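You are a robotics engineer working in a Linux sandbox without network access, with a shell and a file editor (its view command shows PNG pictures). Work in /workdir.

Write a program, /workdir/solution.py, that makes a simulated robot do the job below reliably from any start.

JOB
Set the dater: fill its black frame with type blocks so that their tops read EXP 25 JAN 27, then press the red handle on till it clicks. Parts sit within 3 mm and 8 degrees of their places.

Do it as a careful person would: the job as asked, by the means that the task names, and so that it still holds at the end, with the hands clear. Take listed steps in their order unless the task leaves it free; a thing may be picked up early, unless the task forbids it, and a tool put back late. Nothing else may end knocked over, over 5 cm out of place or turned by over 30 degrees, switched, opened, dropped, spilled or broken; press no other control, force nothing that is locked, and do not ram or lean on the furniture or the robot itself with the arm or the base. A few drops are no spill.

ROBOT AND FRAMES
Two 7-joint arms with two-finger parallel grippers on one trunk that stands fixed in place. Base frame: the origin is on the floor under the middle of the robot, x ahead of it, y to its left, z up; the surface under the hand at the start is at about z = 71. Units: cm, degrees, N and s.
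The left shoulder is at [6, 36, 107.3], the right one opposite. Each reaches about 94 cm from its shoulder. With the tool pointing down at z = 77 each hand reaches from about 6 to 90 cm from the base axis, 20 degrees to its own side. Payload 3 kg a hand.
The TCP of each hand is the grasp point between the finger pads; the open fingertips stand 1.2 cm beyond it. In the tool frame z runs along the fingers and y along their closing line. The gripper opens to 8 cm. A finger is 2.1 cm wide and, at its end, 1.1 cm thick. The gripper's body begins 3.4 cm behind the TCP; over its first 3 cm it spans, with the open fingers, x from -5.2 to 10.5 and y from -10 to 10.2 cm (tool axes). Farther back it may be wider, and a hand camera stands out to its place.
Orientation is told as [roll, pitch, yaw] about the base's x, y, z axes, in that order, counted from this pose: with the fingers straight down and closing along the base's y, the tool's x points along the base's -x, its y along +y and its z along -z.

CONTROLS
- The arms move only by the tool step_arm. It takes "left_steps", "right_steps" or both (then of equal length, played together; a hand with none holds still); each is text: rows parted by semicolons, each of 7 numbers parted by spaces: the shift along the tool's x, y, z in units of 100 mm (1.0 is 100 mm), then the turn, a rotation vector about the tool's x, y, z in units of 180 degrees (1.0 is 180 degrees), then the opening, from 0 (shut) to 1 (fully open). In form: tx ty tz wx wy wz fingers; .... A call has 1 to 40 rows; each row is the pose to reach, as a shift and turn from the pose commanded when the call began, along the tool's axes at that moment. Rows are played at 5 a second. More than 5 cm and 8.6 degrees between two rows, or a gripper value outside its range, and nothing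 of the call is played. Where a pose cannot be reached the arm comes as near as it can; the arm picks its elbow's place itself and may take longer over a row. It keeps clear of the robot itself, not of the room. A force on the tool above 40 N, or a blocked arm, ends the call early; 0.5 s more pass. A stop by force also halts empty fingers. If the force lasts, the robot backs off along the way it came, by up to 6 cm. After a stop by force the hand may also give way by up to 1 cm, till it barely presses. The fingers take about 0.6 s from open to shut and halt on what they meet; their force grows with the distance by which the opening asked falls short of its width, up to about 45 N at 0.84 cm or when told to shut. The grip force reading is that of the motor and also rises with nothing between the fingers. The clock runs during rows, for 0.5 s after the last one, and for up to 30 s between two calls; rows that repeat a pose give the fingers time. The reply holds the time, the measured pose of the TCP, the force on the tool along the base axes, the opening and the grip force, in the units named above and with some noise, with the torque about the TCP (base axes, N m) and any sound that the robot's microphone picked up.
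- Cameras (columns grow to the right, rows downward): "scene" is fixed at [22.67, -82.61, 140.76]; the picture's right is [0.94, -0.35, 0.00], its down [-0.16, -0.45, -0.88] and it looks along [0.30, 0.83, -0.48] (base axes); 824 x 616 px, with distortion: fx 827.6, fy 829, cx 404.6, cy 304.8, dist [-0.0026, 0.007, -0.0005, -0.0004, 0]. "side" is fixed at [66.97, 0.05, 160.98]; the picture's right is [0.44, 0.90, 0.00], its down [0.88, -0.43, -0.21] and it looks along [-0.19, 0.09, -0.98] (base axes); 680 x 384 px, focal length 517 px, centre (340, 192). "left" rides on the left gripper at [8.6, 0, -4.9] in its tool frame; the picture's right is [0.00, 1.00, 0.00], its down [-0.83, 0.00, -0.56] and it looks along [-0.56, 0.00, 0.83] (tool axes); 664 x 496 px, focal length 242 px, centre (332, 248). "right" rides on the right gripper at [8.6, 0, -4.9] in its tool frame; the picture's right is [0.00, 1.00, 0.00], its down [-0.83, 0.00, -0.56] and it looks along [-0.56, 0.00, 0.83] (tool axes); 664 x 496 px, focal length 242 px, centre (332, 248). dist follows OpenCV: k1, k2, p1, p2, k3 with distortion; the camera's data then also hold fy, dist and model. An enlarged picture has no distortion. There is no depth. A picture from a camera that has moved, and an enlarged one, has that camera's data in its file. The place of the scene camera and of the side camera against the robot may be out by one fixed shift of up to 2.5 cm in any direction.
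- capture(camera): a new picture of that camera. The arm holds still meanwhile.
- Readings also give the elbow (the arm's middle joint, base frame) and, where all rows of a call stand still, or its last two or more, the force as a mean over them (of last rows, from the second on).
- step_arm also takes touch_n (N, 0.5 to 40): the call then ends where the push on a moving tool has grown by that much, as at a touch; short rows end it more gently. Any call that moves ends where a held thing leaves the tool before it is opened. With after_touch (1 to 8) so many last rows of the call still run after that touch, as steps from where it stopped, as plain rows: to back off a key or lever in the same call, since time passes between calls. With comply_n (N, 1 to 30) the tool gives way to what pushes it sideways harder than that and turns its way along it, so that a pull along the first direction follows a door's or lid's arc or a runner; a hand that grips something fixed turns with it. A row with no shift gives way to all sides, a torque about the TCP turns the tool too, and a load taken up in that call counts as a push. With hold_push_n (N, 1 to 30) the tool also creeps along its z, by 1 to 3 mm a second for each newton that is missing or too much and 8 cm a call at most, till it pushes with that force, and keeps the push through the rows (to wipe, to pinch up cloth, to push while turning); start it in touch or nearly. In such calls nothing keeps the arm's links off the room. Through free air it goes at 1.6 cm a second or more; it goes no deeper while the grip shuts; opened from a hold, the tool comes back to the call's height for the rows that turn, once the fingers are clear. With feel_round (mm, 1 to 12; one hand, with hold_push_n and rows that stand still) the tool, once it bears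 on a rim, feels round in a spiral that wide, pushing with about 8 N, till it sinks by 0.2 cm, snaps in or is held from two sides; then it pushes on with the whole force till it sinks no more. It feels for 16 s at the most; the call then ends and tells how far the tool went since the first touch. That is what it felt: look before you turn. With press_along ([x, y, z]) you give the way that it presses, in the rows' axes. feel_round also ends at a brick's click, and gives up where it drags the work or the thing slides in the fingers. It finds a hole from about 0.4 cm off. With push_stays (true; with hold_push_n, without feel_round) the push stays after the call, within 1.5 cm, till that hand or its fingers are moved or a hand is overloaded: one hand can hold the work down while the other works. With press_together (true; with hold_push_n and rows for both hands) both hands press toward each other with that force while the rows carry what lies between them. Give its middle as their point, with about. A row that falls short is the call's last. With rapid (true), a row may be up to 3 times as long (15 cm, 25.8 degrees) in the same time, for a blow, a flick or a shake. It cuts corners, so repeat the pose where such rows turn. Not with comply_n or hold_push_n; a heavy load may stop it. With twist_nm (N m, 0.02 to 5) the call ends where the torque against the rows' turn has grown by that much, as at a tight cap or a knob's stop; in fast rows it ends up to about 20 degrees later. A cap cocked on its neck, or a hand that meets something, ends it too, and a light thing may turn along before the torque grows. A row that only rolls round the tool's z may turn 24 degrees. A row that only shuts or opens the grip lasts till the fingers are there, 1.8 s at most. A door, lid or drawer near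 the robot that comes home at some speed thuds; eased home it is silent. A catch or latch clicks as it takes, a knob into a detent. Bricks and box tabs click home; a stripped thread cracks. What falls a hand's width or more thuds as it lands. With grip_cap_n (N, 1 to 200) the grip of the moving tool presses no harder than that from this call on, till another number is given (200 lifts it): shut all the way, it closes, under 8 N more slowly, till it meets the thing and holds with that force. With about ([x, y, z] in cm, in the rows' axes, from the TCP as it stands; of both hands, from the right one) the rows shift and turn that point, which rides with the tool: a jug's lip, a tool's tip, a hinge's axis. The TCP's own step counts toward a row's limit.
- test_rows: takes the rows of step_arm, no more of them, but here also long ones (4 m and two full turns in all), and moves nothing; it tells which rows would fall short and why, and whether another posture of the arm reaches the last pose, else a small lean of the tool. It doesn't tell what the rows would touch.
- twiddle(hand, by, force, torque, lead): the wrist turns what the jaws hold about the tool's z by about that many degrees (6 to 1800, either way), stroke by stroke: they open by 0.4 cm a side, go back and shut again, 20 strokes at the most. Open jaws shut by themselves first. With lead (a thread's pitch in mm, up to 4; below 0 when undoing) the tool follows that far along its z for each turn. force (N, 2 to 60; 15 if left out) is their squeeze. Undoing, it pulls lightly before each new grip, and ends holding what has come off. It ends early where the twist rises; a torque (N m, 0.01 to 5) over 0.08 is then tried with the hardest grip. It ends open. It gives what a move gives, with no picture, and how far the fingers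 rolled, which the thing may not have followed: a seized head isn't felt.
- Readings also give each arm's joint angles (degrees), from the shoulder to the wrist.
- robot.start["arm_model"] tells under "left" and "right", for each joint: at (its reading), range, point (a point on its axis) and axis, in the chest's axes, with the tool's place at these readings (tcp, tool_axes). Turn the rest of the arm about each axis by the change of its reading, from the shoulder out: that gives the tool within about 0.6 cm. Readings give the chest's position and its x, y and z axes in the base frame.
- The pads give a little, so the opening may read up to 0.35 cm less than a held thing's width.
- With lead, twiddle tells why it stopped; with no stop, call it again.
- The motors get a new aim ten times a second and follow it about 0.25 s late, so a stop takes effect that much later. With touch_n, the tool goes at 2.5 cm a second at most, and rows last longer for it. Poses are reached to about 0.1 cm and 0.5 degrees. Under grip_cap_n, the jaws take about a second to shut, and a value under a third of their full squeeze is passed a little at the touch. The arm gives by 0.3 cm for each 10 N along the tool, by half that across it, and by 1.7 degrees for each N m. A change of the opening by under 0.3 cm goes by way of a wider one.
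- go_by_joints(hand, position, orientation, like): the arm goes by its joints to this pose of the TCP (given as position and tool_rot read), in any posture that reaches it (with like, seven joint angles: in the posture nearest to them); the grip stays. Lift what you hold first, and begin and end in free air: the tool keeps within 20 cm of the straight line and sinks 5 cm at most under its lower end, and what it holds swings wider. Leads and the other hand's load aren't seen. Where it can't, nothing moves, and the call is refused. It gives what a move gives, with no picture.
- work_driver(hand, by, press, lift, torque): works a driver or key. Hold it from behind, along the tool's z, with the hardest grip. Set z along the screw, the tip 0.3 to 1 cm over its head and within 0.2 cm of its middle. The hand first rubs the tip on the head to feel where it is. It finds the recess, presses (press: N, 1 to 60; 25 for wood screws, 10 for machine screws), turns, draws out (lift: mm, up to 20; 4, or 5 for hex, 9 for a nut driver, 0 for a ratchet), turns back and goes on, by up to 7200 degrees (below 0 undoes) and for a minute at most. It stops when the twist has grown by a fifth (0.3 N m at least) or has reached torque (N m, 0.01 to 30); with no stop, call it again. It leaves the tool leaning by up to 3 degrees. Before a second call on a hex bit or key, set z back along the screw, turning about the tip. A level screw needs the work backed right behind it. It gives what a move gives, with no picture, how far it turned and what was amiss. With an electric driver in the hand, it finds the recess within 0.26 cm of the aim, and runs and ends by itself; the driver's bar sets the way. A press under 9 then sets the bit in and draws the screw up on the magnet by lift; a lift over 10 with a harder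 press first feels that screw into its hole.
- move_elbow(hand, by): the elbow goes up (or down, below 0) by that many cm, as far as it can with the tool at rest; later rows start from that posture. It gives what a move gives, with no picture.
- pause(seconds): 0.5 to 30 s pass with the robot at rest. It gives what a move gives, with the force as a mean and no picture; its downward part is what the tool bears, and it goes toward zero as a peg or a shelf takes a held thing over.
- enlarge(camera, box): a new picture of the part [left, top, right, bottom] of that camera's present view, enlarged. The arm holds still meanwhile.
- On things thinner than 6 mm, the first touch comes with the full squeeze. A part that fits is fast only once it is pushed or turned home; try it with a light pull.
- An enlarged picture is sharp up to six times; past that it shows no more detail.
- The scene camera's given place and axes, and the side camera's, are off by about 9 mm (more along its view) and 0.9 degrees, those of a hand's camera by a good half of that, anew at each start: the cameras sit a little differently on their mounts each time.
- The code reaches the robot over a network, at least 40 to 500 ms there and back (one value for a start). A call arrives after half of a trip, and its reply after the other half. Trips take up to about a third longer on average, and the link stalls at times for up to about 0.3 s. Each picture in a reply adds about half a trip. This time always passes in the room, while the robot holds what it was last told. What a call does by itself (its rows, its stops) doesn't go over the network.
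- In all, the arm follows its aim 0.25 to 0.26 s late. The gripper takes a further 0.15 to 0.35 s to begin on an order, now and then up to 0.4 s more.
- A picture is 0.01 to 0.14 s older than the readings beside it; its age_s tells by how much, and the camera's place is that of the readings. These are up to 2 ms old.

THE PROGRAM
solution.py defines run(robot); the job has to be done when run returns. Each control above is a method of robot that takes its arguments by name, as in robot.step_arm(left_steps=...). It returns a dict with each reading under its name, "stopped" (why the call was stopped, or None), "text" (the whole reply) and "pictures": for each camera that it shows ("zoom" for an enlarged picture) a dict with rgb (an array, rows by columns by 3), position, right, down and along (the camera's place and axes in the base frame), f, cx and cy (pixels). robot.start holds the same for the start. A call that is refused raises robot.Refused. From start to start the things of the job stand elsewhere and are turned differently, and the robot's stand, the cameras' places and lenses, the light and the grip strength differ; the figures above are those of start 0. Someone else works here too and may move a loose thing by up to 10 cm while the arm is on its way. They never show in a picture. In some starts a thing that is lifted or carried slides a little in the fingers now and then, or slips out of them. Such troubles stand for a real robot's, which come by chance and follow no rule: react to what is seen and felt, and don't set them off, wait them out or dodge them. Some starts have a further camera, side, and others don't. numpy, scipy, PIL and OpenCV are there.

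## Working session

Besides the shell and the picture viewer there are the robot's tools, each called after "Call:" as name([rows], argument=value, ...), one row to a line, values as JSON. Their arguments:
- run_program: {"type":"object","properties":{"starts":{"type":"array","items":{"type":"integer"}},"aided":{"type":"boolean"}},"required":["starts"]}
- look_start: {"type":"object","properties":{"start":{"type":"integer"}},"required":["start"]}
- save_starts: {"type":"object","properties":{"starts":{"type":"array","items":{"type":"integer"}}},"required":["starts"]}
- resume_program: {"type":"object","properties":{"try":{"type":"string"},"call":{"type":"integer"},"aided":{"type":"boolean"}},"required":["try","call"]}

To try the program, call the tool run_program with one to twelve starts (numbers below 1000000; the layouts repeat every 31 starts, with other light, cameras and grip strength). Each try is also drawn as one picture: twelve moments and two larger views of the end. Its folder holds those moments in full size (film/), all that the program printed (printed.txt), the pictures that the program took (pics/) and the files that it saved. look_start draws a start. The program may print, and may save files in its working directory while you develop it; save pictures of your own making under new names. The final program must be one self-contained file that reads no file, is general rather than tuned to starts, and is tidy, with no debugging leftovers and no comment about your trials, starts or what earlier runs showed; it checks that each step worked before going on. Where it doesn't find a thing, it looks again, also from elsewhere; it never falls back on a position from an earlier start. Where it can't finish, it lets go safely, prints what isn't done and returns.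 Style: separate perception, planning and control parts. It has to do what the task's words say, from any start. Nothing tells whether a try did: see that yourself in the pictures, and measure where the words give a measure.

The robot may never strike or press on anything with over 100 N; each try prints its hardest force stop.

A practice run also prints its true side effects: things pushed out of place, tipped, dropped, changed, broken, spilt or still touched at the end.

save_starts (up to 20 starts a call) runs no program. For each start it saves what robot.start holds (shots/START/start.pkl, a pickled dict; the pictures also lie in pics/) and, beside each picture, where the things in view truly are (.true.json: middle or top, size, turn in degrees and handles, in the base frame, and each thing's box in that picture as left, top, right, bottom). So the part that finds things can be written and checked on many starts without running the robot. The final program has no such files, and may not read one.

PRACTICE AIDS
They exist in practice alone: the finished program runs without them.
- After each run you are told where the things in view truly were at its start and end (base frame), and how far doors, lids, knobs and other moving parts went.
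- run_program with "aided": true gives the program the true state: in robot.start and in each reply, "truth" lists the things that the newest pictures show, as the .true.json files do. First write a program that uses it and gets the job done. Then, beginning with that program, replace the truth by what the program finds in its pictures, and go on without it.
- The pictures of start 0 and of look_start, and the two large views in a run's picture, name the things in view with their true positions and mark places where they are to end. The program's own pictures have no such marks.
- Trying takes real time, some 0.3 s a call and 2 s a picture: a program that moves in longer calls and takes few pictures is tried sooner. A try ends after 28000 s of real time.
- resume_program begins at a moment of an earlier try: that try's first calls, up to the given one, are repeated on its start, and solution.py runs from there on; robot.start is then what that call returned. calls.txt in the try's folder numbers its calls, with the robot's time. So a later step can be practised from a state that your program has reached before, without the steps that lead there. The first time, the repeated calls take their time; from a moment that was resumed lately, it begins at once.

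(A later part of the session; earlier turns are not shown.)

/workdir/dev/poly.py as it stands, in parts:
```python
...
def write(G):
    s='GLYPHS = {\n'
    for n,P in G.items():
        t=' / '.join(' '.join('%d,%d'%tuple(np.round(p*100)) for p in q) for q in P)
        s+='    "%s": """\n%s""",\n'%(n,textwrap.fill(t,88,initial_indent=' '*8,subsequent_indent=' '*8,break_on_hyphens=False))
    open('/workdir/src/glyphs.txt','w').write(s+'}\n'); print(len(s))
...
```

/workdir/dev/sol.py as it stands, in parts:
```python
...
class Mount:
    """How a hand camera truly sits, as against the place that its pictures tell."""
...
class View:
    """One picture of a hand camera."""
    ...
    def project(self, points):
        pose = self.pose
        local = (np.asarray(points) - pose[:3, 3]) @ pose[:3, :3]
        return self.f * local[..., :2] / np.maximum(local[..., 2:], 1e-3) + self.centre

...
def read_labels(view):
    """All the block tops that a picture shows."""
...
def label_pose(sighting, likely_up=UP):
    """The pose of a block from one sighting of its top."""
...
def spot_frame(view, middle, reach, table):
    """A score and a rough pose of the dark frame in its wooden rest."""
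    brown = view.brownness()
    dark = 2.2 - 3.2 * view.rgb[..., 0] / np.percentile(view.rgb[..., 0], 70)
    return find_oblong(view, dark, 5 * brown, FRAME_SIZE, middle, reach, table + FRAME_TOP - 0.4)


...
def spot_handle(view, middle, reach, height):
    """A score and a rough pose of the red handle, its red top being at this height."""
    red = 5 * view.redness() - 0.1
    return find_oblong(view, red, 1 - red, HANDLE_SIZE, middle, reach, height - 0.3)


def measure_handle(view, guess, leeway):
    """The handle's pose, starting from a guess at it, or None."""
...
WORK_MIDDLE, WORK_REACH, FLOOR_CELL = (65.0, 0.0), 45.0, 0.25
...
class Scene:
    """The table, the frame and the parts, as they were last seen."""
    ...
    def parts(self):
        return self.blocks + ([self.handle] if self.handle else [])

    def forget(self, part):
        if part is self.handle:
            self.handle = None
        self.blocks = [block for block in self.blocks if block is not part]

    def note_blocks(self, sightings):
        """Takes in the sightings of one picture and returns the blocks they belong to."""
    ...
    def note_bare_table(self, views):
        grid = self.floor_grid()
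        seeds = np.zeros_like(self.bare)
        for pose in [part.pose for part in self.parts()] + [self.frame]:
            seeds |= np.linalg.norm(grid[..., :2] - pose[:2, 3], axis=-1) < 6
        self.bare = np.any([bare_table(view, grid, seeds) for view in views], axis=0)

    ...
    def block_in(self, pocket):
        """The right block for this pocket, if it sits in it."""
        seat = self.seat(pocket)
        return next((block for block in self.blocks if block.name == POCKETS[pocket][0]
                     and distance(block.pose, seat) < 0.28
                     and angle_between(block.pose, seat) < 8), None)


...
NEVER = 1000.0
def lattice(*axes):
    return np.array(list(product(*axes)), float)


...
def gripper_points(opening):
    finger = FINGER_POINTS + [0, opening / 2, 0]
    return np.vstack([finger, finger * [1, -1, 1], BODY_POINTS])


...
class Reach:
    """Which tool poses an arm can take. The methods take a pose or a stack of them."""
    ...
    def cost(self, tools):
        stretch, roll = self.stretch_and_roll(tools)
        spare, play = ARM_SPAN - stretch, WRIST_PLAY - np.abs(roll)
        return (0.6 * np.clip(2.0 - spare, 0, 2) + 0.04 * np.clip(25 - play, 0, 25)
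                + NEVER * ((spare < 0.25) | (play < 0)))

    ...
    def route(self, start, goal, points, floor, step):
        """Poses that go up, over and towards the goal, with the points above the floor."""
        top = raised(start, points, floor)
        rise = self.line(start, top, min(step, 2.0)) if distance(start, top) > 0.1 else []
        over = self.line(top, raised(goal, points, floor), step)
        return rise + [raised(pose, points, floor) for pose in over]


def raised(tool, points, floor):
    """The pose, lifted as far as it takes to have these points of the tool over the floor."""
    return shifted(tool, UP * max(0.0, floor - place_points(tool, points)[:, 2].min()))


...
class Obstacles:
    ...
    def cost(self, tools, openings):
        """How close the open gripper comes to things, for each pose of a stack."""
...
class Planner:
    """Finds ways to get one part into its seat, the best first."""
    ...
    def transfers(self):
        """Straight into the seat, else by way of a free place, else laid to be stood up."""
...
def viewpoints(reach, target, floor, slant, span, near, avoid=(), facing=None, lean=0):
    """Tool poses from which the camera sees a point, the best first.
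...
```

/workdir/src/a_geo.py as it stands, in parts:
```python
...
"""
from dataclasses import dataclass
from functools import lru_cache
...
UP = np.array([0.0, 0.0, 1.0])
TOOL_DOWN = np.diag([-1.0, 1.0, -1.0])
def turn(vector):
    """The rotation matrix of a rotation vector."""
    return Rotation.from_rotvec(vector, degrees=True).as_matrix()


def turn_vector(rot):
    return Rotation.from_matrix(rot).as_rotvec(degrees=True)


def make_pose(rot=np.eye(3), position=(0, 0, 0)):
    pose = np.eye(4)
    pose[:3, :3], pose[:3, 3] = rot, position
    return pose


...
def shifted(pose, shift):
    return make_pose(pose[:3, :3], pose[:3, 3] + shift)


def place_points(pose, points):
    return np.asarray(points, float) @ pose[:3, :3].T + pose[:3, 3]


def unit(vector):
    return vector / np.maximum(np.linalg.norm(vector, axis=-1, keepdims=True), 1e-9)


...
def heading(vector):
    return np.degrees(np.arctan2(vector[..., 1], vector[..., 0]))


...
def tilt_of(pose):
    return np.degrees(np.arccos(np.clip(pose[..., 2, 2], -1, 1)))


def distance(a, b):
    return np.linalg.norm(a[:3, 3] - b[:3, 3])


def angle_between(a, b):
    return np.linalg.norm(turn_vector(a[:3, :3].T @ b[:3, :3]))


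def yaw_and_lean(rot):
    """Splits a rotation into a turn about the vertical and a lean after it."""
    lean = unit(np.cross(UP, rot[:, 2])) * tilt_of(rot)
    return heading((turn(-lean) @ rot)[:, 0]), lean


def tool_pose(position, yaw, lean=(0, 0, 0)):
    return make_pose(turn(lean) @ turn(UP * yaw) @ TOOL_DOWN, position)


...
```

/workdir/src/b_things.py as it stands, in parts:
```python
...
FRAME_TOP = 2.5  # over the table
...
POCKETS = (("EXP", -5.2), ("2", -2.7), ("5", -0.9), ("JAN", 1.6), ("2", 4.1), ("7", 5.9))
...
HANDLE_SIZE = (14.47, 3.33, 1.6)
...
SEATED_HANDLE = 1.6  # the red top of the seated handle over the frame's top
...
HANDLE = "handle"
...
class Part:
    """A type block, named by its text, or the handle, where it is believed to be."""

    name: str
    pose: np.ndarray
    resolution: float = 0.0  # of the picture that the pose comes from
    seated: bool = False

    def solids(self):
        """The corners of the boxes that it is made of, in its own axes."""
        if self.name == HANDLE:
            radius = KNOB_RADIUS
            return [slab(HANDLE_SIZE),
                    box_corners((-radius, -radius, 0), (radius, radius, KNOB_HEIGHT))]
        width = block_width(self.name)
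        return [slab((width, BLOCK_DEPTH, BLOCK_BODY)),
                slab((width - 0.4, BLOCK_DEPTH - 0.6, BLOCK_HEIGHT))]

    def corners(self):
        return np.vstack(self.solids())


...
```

```bash
cd /workdir; cat dev/t_ba.py | head -70; cat dev/t_shapes.py | head -60
```

```text
import sys,pickle,time; sys.path.insert(0,'/workdir/dev'); import build; S=build.module(); import numpy as np, cv2
from scipy.optimize import least_squares
from scipy.sparse import lil_matrix
C=list(S.GLYPHS); starts=(0,2,7,9,10,11,15,20); D={s:pickle.load(open(f'/workdir/dev/sight{s}.pkl','rb')) for s in starts}
off={}; n=len(C)*3+1
for s in starts: off[s]=n; n+=6+6*len(D[s][1])
obs=[(s,i,g,nm) for s in starts for k,nm,i,g in D[s][0]]
def lab(x,s,i):
    b=D[s][1][i]; return S.level_pose(b[1],b[2])@S.small_pose(x[off[s]+6+6*i:off[s]+12+6*i])
def res(x):
    out=[]
    for s,i,g,nm in obs:
        c=C.index(g.text); a=x[3*c:3*c+3]/100; P=S.key_points(g.text)@np.array([[1+a[0],0,0],[a[2],1+a[1],0],[0,0,1]])
        g.view.mount.error=S.small_pose(x[off[s]:off[s]+6])
        px=g.view.project(S.place_points(lab(x,s,i),P)); px=(px-g.view.centre)*(1+x[24]/100)+g.view.centre
        e=px-g.pixels; m=e.mean(0); out.append(g.weights@e.ravel()*.3)
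    return np.concatenate(out)
J=lil_matrix((8*len(obs),n))
for r,(s,i,g,nm) in enumerate(obs):
    c=C.index(g.text); J[8*r:8*r+8,3*c:3*c+3]=1; J[8*r:8*r+8,24]=1; J[8*r:8*r+8,off[s]:off[s]+6]=1; J[8*r:8*r+8,off[s]+6+6*i:off[s]+12+6*i]=1
x=np.zeros(n); r=res(x)
from scipy.optimize._numdiff import approx_derivative,group_columns
gr=group_columns(J.tocsr())
for it in range(8):
    Jm=approx_derivative(res,x,sparsity=(J.tocsr(),gr),abs_step=1e-5,method='2-point').toarray(); w=1/np.sqrt(1+(r/(.3 if it>2 else 30))**2)
    x-=np.linalg.solve(Jm.T@(Jm*w[:,None])+1e-4*np.eye(n),Jm.T@(w*r)); r=res(x)
print('f %',x[24].round(3)); [print(c,x[3*i:3*i+3].round(2)) for i,c in enumerate(C)]
E=r.reshape(-1,4,2); m=E.mean(1)
for nm in ('surv','cali','fram','pre '):
    k=[o[3][:4]==nm for o in obs]; print(nm,'shape rms',np.sqrt(((E-m[:,None])[k]**2).mean()).round(3),'shift rms',(np.sqrt((m[k]**2).mean())/.4).round(3))
T={}
for s in starts:
    print(s,'mount',x[off[s]:off[s]+6].round(2),'z',[round(float(lab(x,s,i)[2,3]),2) for i in range(len(D[s][1]))])
    for i,b in enumerate(D[s][1]):
        d=x[off[s]+6+6*i:off[s]+12+6*i]
        if np.abs(d[3:5]).max()<2: T.setdefault(b[0],[]).append(d)
for c in C: print(c,np.mean(T[c],0).round(2),np.std(T[c],0).round(2))
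pickle.dump(({s:x[off[s]:off[s]+6] for s in starts},{(s,i):lab(x,s,i) for s in starts for i in range(len(D[s][1]))}),open('dev/ba.pkl','wb'))
import sys,pickle,time; sys.path.insert(0,'/workdir/dev'); import build; S=build.module(); import numpy as np, cv2
np.set_printoptions(precision=2,suppress=True)
M,P=pickle.load(open('dev/ba.pkl','rb')); ims=[]
for s in M:
    L,th=pickle.load(open(f'runs/014_start{s}/log.pkl','rb')); m=S.Mount(); m.error=S.small_pose(M[s]); A,B=pickle.load(open(f'dev/sight{s}.pkl','rb'))
    table=np.percentile([P[s,i][2,3] for i in range(len(B))],20)-3; off=np.median([P[s,i][:2,3]-B[i][1][:2] for i in range(len(B))],0)
    f=[t for t in th if t['name']=='dater frame'][0]; h=[t for t in th if t['name']=='dater handle'][0]
    e=lambda T,t:np.r_[T[:2,3]-off-t['centre'][:2],T[2,3]-table,S.wrap(S.heading(T[:3,0])-t['yaw'])]
    W=[S.View(x[1],m) for x in L if x[0]=='wide']; t0=time.time()
    F=[S.spot_frame(v,(65,0),35,table) for v in W]; H=[S.spot_handle(v,(65,0),35,table+1.6) for v in W]
    print(s,'t%.1f'%(time.time()-t0),'F',np.array([a[0] for a in F]),e(max(F,key=lambda a:a[0])[1],f),'H',np.array([a[0] for a in H]),e(max(H,key=lambda a:a[0])[1],h))
    for x in L:
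        v=S.View(x[1],m)
        if x[0]=='frame':
            T=S.measure_frame(v,f['centre'],table); print('   frame',None if T is None else e(T,f),end='')
            if T is not None:
                T2,a=S.fit_outline(v,1-3.5*v.brownness(),T,S.FRAME_SIZE,np.array([3,3,3,.01,.01,10]),(.15,.15)); print(e(T2,f),round(a,2),end='')
        if x[0]=='handle':
            sc,T=S.spot_handle(v,h['centre'],8,table+1.6); T[2,3]=table+1.6
            T2=S.measure_handle(v,T,[3,3,1,3,3,20]); print('   handle %.2f'%sc,None if T2 is None else (e(T2,h),S.tilt_of(T2).round(1)))
    grid=S.plane_grid((65,0),40,.25,table); seeds=np.zeros(grid.shape[:2],bool)
    for i in range(len(B)):
        if P[s,i][2,3]<table+3.2: seeds|=np.linalg.norm(grid[...,:2]-P[s,i][:2,3],axis=-1)<4
    bs=[S.bare_table(v,grid,seeds) for v in W]; im=S.sample(W[2].rgb,W[2].project(grid)); k=W[0].holds(W[0].project(grid))&~W[2].holds(W[2].project(grid)); im[k]=S.sample(W[0].rgb,W[0].project(grid))[k]
    im[np.any(bs,0)]*=[.6,1,.6]; ims.append(np.uint8(im))
cv2.imwrite('dev/t1.png',cv2.resize(np.vstack([np.hstack(ims[:4]),np.hstack(ims[4:])]),None,fx=1.3,fy=1.3)[:,:,::-1])
```

```bash
cd /workdir; cat > src/g_control.py <<'E'

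# ======================================================================================
# Control
# ======================================================================================

FULL_OPENING, ROWS_PER_CALL = 8.0, 20
FREE_STEP, CARRY_STEP, FEELING_STEP = 4.0, 1.6, 0.3  # in cm a row
TOUCH = 4.0


class Setback(Exception):
    """A step didn't work out, but may on another try."""


class Dropped(Setback):
    """The held part has left the fingers."""


class Unfinished(Exception):
    """The job can't be taken any further."""


@dataclass
class Hold:
    """A part between the fingers, and its pose in the tool's axes."""

    part: Part
    pose: np.ndarray
    width: float


class Arm:
    """One arm with its gripper and its camera."""

    def __init__(self, robot, side):
        self.robot, self.side, self.sign = robot, side, 1 if side == "left" else -1
        start = robot.start
        shoulder = np.array(start["arm_model"][side]["point"][0]) @ np.array(start["chest axes"])
        self.reach = Reach(shoulder + start["chest position"], -45 * self.sign)
        self.parking = tool_pose(self.reach.shoulder + (29, 4 * self.sign, -2), 0)
        self.mount = Mount()
        self.hold = None
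        self.read(start)
        self.aim, self.opening = self.pose, min(self.gap, FULL_OPENING)
        self.lens = View(start["pictures"][side], self.mount)
        self.camera_in_tool = np.linalg.inv(self.pose) @ self.lens.told

    def read(self, reply):
        rot = Rotation.from_euler("xyz", reply[f"{self.side}_tool_rot"], degrees=True).as_matrix()
        self.pose = make_pose(rot @ TOOL_DOWN, reply[f"{self.side}_position"])
        self.gap = reply[f"{self.side}_finger_gap"]
        self.stopped = reply["stopped"] or ""
        self.clicked = any(line.startswith("heard") and ("snap" in line or "click" in line)
                           for line in reply["text"].splitlines())

    def points(self):
        """Points of the gripper and of what it holds, in the tool's axes."""
        if self.hold is None:
            return gripper_points(self.opening)
        load = place_points(self.hold.pose, self.hold.part.corners())
        return np.vstack([gripper_points(self.gap), load])

    # ---- Moves ----

    def rows(self, poses):
        steps = [np.linalg.inv(self.aim) @ pose for pose in poses]
        rows = [(*step[:3, 3] / 10, *turn_vector(step[:3, :3]) / 180, self.opening / FULL_OPENING)
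                for step in steps]
        return {f"{self.side}_steps": "; ".join(" ".join(f"{value:.5f}" for value in row)
                                                for row in rows)}

    def play(self, poses, tested=True, **options):
        """Goes through the poses; tells whether the tool got to the last one."""
        for first in range(0, len(poses), ROWS_PER_CALL):
            batch = poses[first:first + ROWS_PER_CALL]
            if tested and "every row is in reach" not in self.robot.test_rows(
                    **self.rows(batch))["text"]:
                raise Setback("a pose is out of reach")
            self.read(self.robot.step_arm(**self.rows(batch + batch[-1:] * 2), **options))
            arrived = not self.stopped and is_near(batch[-1], self.pose, 0.5, 2.5)
            self.aim = halfway(batch[-1], self.pose) if arrived else self.pose
            if self.hold and ("left the tool" in self.stopped or self.gap < self.hold.width - 0.7):
                self.hold = None
                raise Dropped("the part slipped out of the fingers")
            if not arrived:
                return False
        return True

    def glide(self, goal):
        """Goes straight to a pose through free air."""
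        if not self.play(self.reach.line(self.aim, goal, CARRY_STEP)):
            raise Setback("the hand was stopped on its way")

    def rise(self, floor):
        """Lifts the gripper, and what it holds, above the floor."""
        top = raised(self.aim, self.points(), floor)
        if distance(top, self.aim) > 0.15:
            self.play(self.reach.line(self.aim, top, CARRY_STEP), tested=False)

    def travel(self, goal, floor, opening=None):
        """Goes to the goal, or to right above it, keeping everything above the floor."""
        self.rise(floor)
        self.opening = opening or self.opening
        step = CARRY_STEP if self.hold else FREE_STEP
        if not self.play(self.reach.route(self.aim, goal, self.points(), floor, step)):
            raise Setback("the hand was stopped on its way")

    def lower(self, goal):
        """Goes slowly towards a pose and stops at a touch; returns the height still left."""
        self.play(self.reach.line(self.aim, goal, FEELING_STEP), touch_n=TOUCH)
        return self.pose[2, 3] - goal[2, 3]

    def press(self, force, **options):
        """Pushes straight down with that force."""
        down = [round(float(value), 4) for value in -self.pose[2, :3]]
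        self.play([self.aim] * 3, tested=False, hold_push_n=force, press_along=down, **options)
        self.aim = self.pose

    # ---- Fingers ----

    def set_opening(self, opening):
        self.opening = opening
        self.play([self.aim], tested=False)

    def grip(self, hold):
        """Shuts the fingers on a part and makes sure that they have it."""
        opening = self.opening
        self.set_opening(0.0)
        if not hold.width - 0.45 < self.gap < opening - 0.25:
            self.set_opening(opening)
            raise Setback("the fingers did not close on the part")
        self.hold = hold

    def release(self):
        """Lets go, and returns the part with the pose that it was left in."""
        hold, self.hold = self.hold, None
        hold.part.pose = self.pose @ hold.pose
        self.set_opening(self.gap + 1.0)
        return hold.part

    # ---- Camera ----

    def camera_place(self):
        return (self.pose @ self.camera_in_tool)[:3, 3]

    def picture(self):
        return View(self.robot.capture(camera=self.side)["pictures"][self.side], self.mount)

    def enlarged(self, middle, share):
        """A picture of that share of the view's width, around a pixel."""
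        size = np.clip(share, 1 / 6, 1) * self.lens.size
        corner = np.clip(middle - size / 2, 0, self.lens.size - size)
        box = [int(value) for value in (*corner, *corner + size)]
        return View(self.robot.enlarge(camera=self.side, box=box)["pictures"]["zoom"], self.mount)

    def close_up(self, target, width):
        """A picture about that many cm wide around a point."""
        self.lens.told = self.pose @ self.camera_in_tool
        pixels = width * self.lens.f / np.linalg.norm(target - self.camera_place())
        return self.enlarged(self.lens.project(target), pixels / self.lens.size[0])
E
cat > src/h_lookout.py <<'E'

# ======================================================================================
# Looking about
# ======================================================================================

# Camera places (x, y) and yaws from which the table in front of the robot is taken in.
STATIONS = ((38, 0, 0), (60, 16, 0), (58, -4, -25))
MORE_STATIONS = ((62, 30, -80), (52, -22, 50), (74, 6, -150), (40, 22, 0), (44, -22, -20))
STATION_HEIGHT, HIGH_FLOOR = 32.0, 20.0  # over the table
TILES = lattice((0.328, 0.672), (0.193, 0.455))

# Yaws against the arm, leans of the tool and distances for calibrating a camera.
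CALIBRATION_POSES = ((80, (15, 0, 0), 17), (0, (0, -20, 0), 22),
                     (-90, (-15, 10, 0), 17), (-170, (0, -10, 0), 20))
CALIBRATED = 0.08

RESTING_LEEWAY, HELD_LEEWAY = (3, 3, 1, 4, 4, 20), (0.4, 0.4, 0.3, 3, 3, 8)


class Lookout:
    """Takes the cameras to where they see things, and keeps the scene up to date."""

    def __init__(self, scene, arms):
        self.scene, self.arms = scene, arms
        self.arm = arms[0]  # the one at work; the other one is parked

    def take(self, arm, target):
        """Makes this the arm at work, high above the target, with its camera calibrated."""
        if arm is not self.arm:
            self.arm.travel(self.arm.parking, self.scene.table + HIGH_FLOOR)
            self.arm = arm
            place = (arm.parking[:3, 3] + 2 * target) / 3
            arm.travel(tool_pose(place, 0), self.scene.table + HIGH_FLOOR)
        if np.isinf(arm.mount.doubt):
            self.calibrate([])

    def stations(self, stations):
        """Takes the camera to one station after the other, as far as they are in reach."""
        for x, y, yaw in stations:
            place = (x, y * self.arm.sign, self.scene.table + STATION_HEIGHT)
            rot = tool_pose(place, yaw * self.arm.sign)[:3, :3]
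            with suppress(Setback):
                self.arm.travel(camera_at(place, rot), self.scene.table + HIGH_FLOOR)
                yield

    def read_tiles(self):
        """The labels in the whole view, picture by picture."""
        return [read_labels(self.arm.enlarged(tile * self.arm.lens.size, 0.385)) for tile in TILES]

    def first_survey(self):
        """Calibrates the camera and finds the table, the frame and the parts."""
        scene, (arm, other) = self.scene, self.arms
        other.travel(other.parking, scene.table + HIGH_FLOOR)
        views, pictures = [], []
        for stations in (STATIONS, MORE_STATIONS):
            for _ in self.stations(stations):
                views.append(arm.picture())
                pictures += self.read_tiles()
            if len({each.text for sightings in pictures for each in sightings}) > 3:
                break
        for sightings in pictures:
            scene.note_blocks(sightings)
        scene.note_table(self.calibrate([each for sightings in pictures for each in sightings]))
        for sightings in pictures:
            scene.note_blocks(sightings)
        self.find_frame(views)
        self.note_handle(views, WORK_MIDDLE, WORK_REACH - 10)
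        scene.note_bare_table(views)

    def calibrate(self, sightings):
        """Looks at groups of blocks from all sides till the camera's place is known."""
        arm, scene = self.arm, self.scene
        places = np.array([block.pose[:3, 3] for block in scene.blocks]).reshape(-1, 3)
        close = np.linalg.norm(places[:, None] - places, axis=-1) < 8
        away = np.linalg.norm((places - arm.reach.shoulder)[:, :2], axis=1)
        merits = close.sum(axis=1) - 0.15 * np.abs(away - 58)
        for _ in range(min(len(places), 3)):
            group = close[merits.argmax()]
            merits[group] -= 2
            target = places[group].mean(axis=0)
            for tool in calibration_views(arm, target):
                with suppress(Setback):
                    arm.travel(tool, scene.floor() + 2)
                    sightings = sightings + read_labels(arm.close_up(target, 19))
            blocks = calibrate(arm.mount, sightings)
            if arm.mount.doubt < CALIBRATED:
                return blocks
        if arm.mount.doubt > 3 * CALIBRATED:
            raise Unfinished("too few type blocks were seen to calibrate the camera")
        return blocks

    def map_table(self):
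        self.scene.note_bare_table([self.arm.picture() for _ in self.stations(STATIONS)])

    def find_frame(self, views):
        """Spots the frame in these or in further pictures, and measures it from above."""
        for stations in ((), STATIONS, MORE_STATIONS):
            views = views + [self.arm.picture() for _ in self.stations(stations)]
            spots = [spot_frame(view, WORK_MIDDLE, WORK_REACH - 10, self.scene.table)
                     for view in views]
            score, pose = max(spots, key=lambda spot: spot[0], default=(0, None))
            if score > 0.45 and self.measure_frame(pose):
                return
            views = []
        raise Unfinished("the frame was not found")

    def measure_frame(self, guess):
        arm, scene = self.arm, self.scene
        place = guess[:3, 3] + UP * 18.5
        yaws = heading(guess[:3, 0]) + np.array([90, -90, 0, 180])
        tools = [camera_at(place, tool_pose(place, yaw)[:3, :3]) for yaw in yaws]
        for tool in sorted(tools, key=arm.reach.cost):
            with suppress(Setback):
                arm.travel(tool, scene.floor())
                pose = measure_frame(arm.close_up(guess[:3, 3], 24), guess[:3, 3], scene.table)
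                if pose is not None:
                    scene.frame = pose
                    return True
        return False

    def note_handle(self, views, middle, reach):
        """Takes the handle into the scene if one of these pictures shows it."""
        table, best = self.scene.table, 0.35
        heights = table + HANDLE_SIZE[2], table + FRAME_TOP + SEATED_HANDLE + 0.5
        spots = [(*spot_handle(view, middle, reach, height), view)
                 for view in views for height in heights]
        for score, guess, view in sorted(spots, key=lambda spot: -spot[0])[:3]:
            pose = measure_handle(view, shifted(guess, 0.3 * UP), RESTING_LEEWAY) if (
                score > best) else None
            if pose is not None:
                self.scene.note_handle(pose, view.f / distance(view.pose, pose))
                return True
        return False

    def go_to_see(self, target, floor, **wishes):
        """Takes the camera to where it sees a point; returns the direction it sees it in."""
        for tool in viewpoints(self.arm.reach, target, floor, self.arm.pose, **wishes):
            with suppress(Setback):
                self.arm.travel(tool, floor)
                break
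        return unit(target - self.arm.camera_place())

    def glance(self, part):
        """Tells whether the part is seen, from here, about where it was."""
        place = part.pose[:3, 3]
        if part.name == HANDLE:
            return self.note_handle([self.arm.close_up(place, 22)], place, 3)
        return part in self.scene.note_blocks(read_labels(self.arm.close_up(place, 12)))

    def inspect(self, part):
        """Takes a close look at a part, from up to three sides; forgets it if it is gone."""
        rays = []
        for _ in range(3):
            rays.append(self.go_to_see(part.pose[:3, 3], self.scene.floor() + 1, avoid=rays,
                                       slant=35 if tilt_of(part.pose) < 45 else 50,
                                       span=20 if part.name == HANDLE else 15,
                                       facing=part.pose[:3, 2]))
            if self.glance(part):
                return True
        self.scene.forget(part)
        return False

    def search(self, name, last_place):
        """Looks for a loose part from all sides, first where it last was, then further off."""
        scene = self.scene
        for place in scene.search_places(last_place):
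            rays = []
            for _ in range(5):
                rays.append(self.go_to_see(place, scene.table + 11, avoid=rays, slant=45, span=22))
                if name == HANDLE:
                    self.note_handle([self.arm.picture()], place, 16)
                else:
                    scene.note_blocks(read_labels(self.arm.close_up(place, 30)))
                if scene.loose(name, place):
                    return
        raise Unfinished(f"{describe(name)} was not found")

    def check_hold(self):
        """Measures how the part sits in the fingers, if the camera can tell."""
        arm, hold = self.arm, self.arm.hold
        expected = arm.pose @ hold.pose
        if hold.part.name == HANDLE:
            seen = [measure_handle(arm.close_up(expected[:3, 3], 22), expected, HELD_LEEWAY)]
        else:
            seen = [label_pose(each, expected[:3, 2]) for each in
                    read_labels(arm.close_up(expected[:3, 3], 6)) if each.text == hold.part.name]
        for pose in seen:
            if pose is not None and is_near(pose, expected, 1.5, 50):
                hold.pose = np.linalg.inv(arm.pose) @ pose

    def read_row(self):
        """Looks at every block in the frame anew; tells whether they read as they should."""
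        scene, seen, rays = self.scene, set(), []
        blocks = [scene.block_in(pocket) for pocket in range(len(POCKETS))]
        rays.append(self.go_to_see(scene.frame[:3, 3], scene.floor() + 1, slant=30, span=18))
        seen.update(scene.note_blocks(read_labels(self.arm.close_up(scene.frame[:3, 3], 19))))
        for pocket, block in enumerate(blocks):
            if block and (block not in seen or not scene.block_in(pocket)):
                self.inspect(block)
        return all(scene.block_in(pocket) for pocket in range(len(POCKETS)))


def describe(name):
    return "the handle" if name == HANDLE else f"the {name} block"


def calibration_views(arm, target):
    azimuth = heading(target - arm.reach.shoulder)
    for yaw, lean, away in CALIBRATION_POSES:
        rot = tool_pose(target, azimuth + yaw * arm.sign)[:3, :3] @ turn(lean)
        tool = camera_at(target - away * rot @ unit(np.array([-0.4, 0, 0.9])), rot)
        if arm.reach.cost(tool) < NEVER:
            yield tool
E
cat > src/i_job.py <<'E'

# ======================================================================================
# The job
# ======================================================================================

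FILLING_ORDER = (1, 2, 4, 5, 0, 3)
TRIES = 12
HOVER = 3.4  # over its seat, where a part is lined up
ENTERED = 0.75  # over its seat, from where a block slides home by itself


class Job:
    def __init__(self, robot):
        self.scene = Scene()
        self.arms = [Arm(robot, "left"), Arm(robot, "right")]
        self.lookout = Lookout(self.scene, self.arms)
        self.fitter = self.helper = None
        self.shunned = []  # tool poses that did not work
        self.clicked = False

    @property
    def arm(self):
        return self.lookout.arm

    def do(self):
        self.lookout.first_survey()
        self.fitter, self.helper = sorted(
            self.arms, key=lambda arm: np.linalg.norm(arm.reach.shoulder - self.scene.frame[:3, 3]))
        for _ in range(3):
            for pocket in FILLING_ORDER:
                self.bring(POCKETS[pocket][0], pocket)
            if self.lookout.read_row():
                self.bring(HANDLE, None)
                return
        raise Unfinished("the blocks do not stay in their places")

    def is_home(self, pocket):
        if pocket is None:
            return self.clicked and self.scene.handle_on()
        return self.scene.block_in(pocket) is not None

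    def bring(self, name, pocket):
        """Gets a part into its seat, trying anew after every setback."""
        scene, last_place, trouble = self.scene, None, "it does not stay in its place"
        self.shunned = []
        for _ in range(TRIES):
            if self.is_home(pocket):
                return
            part = scene.loose(name, scene.seat(pocket)[:3, 3])
            try:
                if part is None:
                    self.lookout.search(name, last_place)
                else:
                    last_place = part.pose[:3, 3]
                    self.move(part, pocket)
            except Dropped as setback:
                last_place, trouble = self.arm.pose[:3, 3], setback
                self.find_dropped(name, pocket)
            except Setback as setback:
                trouble = setback
                self.put_aside()
        if not self.is_home(pocket):
            raise Unfinished(f"{describe(name)} could not be fitted: {trouble}")

    def find_dropped(self, name, pocket):
        self.arm.rise(self.scene.table + 11)
        self.lookout.search(name, self.arm.pose[:3, 3], also=lambda: self.is_home(pocket))

    def plan(self, part, pocket):
        """The best transfer for this part that hasn't failed before."""
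        for fresh in (False, True):
            planner = Planner(self.scene, part, self.scene.seat(pocket),
                              self.fitter.reach, self.helper.reach)
            best = next((each for each in planner.transfers() if not any(
                is_near(part.pose @ each.grasp, tool, 1.0, 12) for tool in self.shunned)), None)
            if best and (best.final or fresh):
                return best
            if not fresh:
                self.lookout.map_table()
        raise Unfinished(f"there is no way to get hold of {describe(part.name)}")

    def move(self, part, pocket):
        """One pick and place that brings the part into its seat or nearer to that."""
        if part.resolution < CLOSE_LOOK and not self.lookout.inspect(part):
            return
        if self.is_home(pocket):
            return
        transfer = self.plan(part, pocket)
        arm = self.fitter if transfer.reach is self.fitter.reach else self.helper
        self.lookout.take(arm, part.pose[:3, 3])
        if not self.pick(part, transfer):
            return
        if transfer.final:
            self.fit(transfer.goal, pocket)
        else:
            self.put_down(transfer.goal @ transfer.grasp)
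        arm.rise(self.scene.floor())
        if not self.lookout.glance(part):
            self.lookout.inspect(part)

    def pick(self, part, transfer):
        """Takes the part up, unless it is no longer where it was planned for."""
        arm, scene, planned = self.arm, self.scene, part.pose
        self.shunned.append(planned @ transfer.grasp)
        arm.travel(planned @ transfer.grasp, scene.floor(), transfer.opening)
        seen = self.lookout.glance(part) or self.lookout.inspect(part)
        if not seen or not is_near(part.pose, planned, 0.6, 8):
            self.shunned.pop()
            return False
        tool = part.pose @ transfer.grasp
        arm.travel(approach(tool, 5.0), scene.floor(), transfer.opening)
        part.resolution = 0.0
        if arm.lower(tool) > 0.3:
            raise Setback("the fingers met something on their way down")
        arm.grip(Hold(part, np.linalg.inv(transfer.grasp), transfer.width))
        self.shunned.pop()
        scene.forget(part)
        return True

    def carry(self, tool):
        self.arm.travel(tool, self.scene.floor(self.arm.hold.part))

    def let_go(self):
        self.scene.add(self.arm.release())

    def fit(self, seat, pocket):
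        """Sets the held part into its seat and lets go of it."""
        arm = self.arm
        offset = np.linalg.inv(self.scene.frame) @ seat
        for attempt in range(4):
            if attempt == 2:
                self.lookout.measure_frame(self.scene.frame) or self.lookout.find_frame([])
            seat = self.scene.frame @ offset
            hover = shifted(seat, UP * HOVER)
            self.carry(hover @ np.linalg.inv(arm.hold.pose))
            arm.lower(hover @ np.linalg.inv(arm.hold.pose))
            self.lookout.check_hold()
            tool = seat @ np.linalg.inv(arm.hold.pose)
            tips = place_points(tool, gripper_points(arm.gap))[:, 2].min()
            if self.scene.frame[2, 3] - tips > ENTERED - 0.05:
                raise Setback("the part sits too deep in the fingers")
            arm.glide(shifted(tool, UP * HOVER))
            arm.lower(shifted(tool, -0.4 * UP))
            if self.press_handle(seat) if pocket is None else self.sink_block(seat):
                self.let_go()
                return
        raise Setback("it does not go in")

    def height_over(self, seat):
        return (self.arm.pose @ self.arm.hold.pose)[2, 3] - seat[2, 3]

    def sink_block(self, seat):
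        """Feels for the pocket if the block bears on its rim; tells whether it is in."""
        if not self.arm.stopped:
            return False
        if self.height_over(seat) > ENTERED:
            self.arm.press(6, feel_round=3)
        self.lookout.check_hold()
        return is_near(self.arm.pose @ self.arm.hold.pose, seat, ENTERED, 8)

    def press_handle(self, seat):
        """Presses the handle till it clicks; tells whether it is on."""
        arm = self.arm
        if not arm.clicked and self.height_over(seat) > 0.3:
            arm.press(8, feel_round=3)
        if not arm.clicked and self.height_over(seat) < 0.7:
            arm.press(22)
        self.clicked = arm.clicked or abs(self.height_over(seat)) < 0.2
        return self.clicked

    def put_down(self, tool):
        """Sets the held part down on the table and lets go of it."""
        arm = self.arm
        self.carry(tool)
        self.lookout.check_hold()
        tool = set_square(tool, arm.hold, self.scene.table)
        arm.glide(shifted(tool, UP * (arm.pose[2, 3] - tool[2, 3])))
        if arm.lower(shifted(tool, -0.6 * UP)) > 1.2:
            self.scene.note_clutter(arm.pose[:3, 3])
            raise Setback("the place on the table is not free")
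        self.let_go()

    def put_aside(self):
        """Frees the hand, if it holds something, and lifts it clear."""
        arm = self.arm
        for _ in range(3):
            if arm.hold:
                with suppress(Setback):
                    self.put_down(free_place(self.scene, arm.reach, arm.hold, arm.pose))
        if arm.hold:
            with suppress(Setback):
                arm.lower(shifted(arm.aim, UP * (self.scene.table - arm.aim[2, 3])))
                self.let_go()
        arm.rise(self.scene.floor())

    def withdraw(self):
        self.put_aside()
        self.arm.rise(self.scene.table + HIGH_FLOOR)

    def left_undone(self):
        empty = [text for pocket, (text, _) in enumerate(POCKETS)
                 if self.scene.frame is None or not self.scene.block_in(pocket)]
        return [f"setting the {text} block" for text in empty] + ["pressing the handle on"]


def run(robot):
    job = Job(robot)
    try:
        job.do()
        print("The dater reads EXP 25 JAN 27 and its handle is on.")
    except (Unfinished, Setback, robot.Refused) as reason:
        print(f"Stopped because {reason}. Not done: {', '.join(job.left_undone())}.")
    job.withdraw()
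E
python3 - <<'E'
import re
def sub(f,a,b,n=1):
    s=open(f).read(); assert a in s,(f,a); open(f,'w').write(s.replace(a,b,n))
sub('src/a_geo.py','from dataclasses import','from contextlib import suppress\nfrom dataclasses import')
sub('src/a_geo.py','def yaw_and_lean(','''def is_near(a, b, shift, angle):
    return distance(a, b) < shift and angle_between(a, b) < angle


def halfway(a, b):
    step = np.linalg.inv(a) @ b
    return a @ make_pose(turn(turn_vector(step[:3, :3]) / 2), step[:3, 3] / 2)


def yaw_and_lean(''')
sub('src/b_things.py','    seated: bool = False\n','')
E
```

```text
(no output)
```

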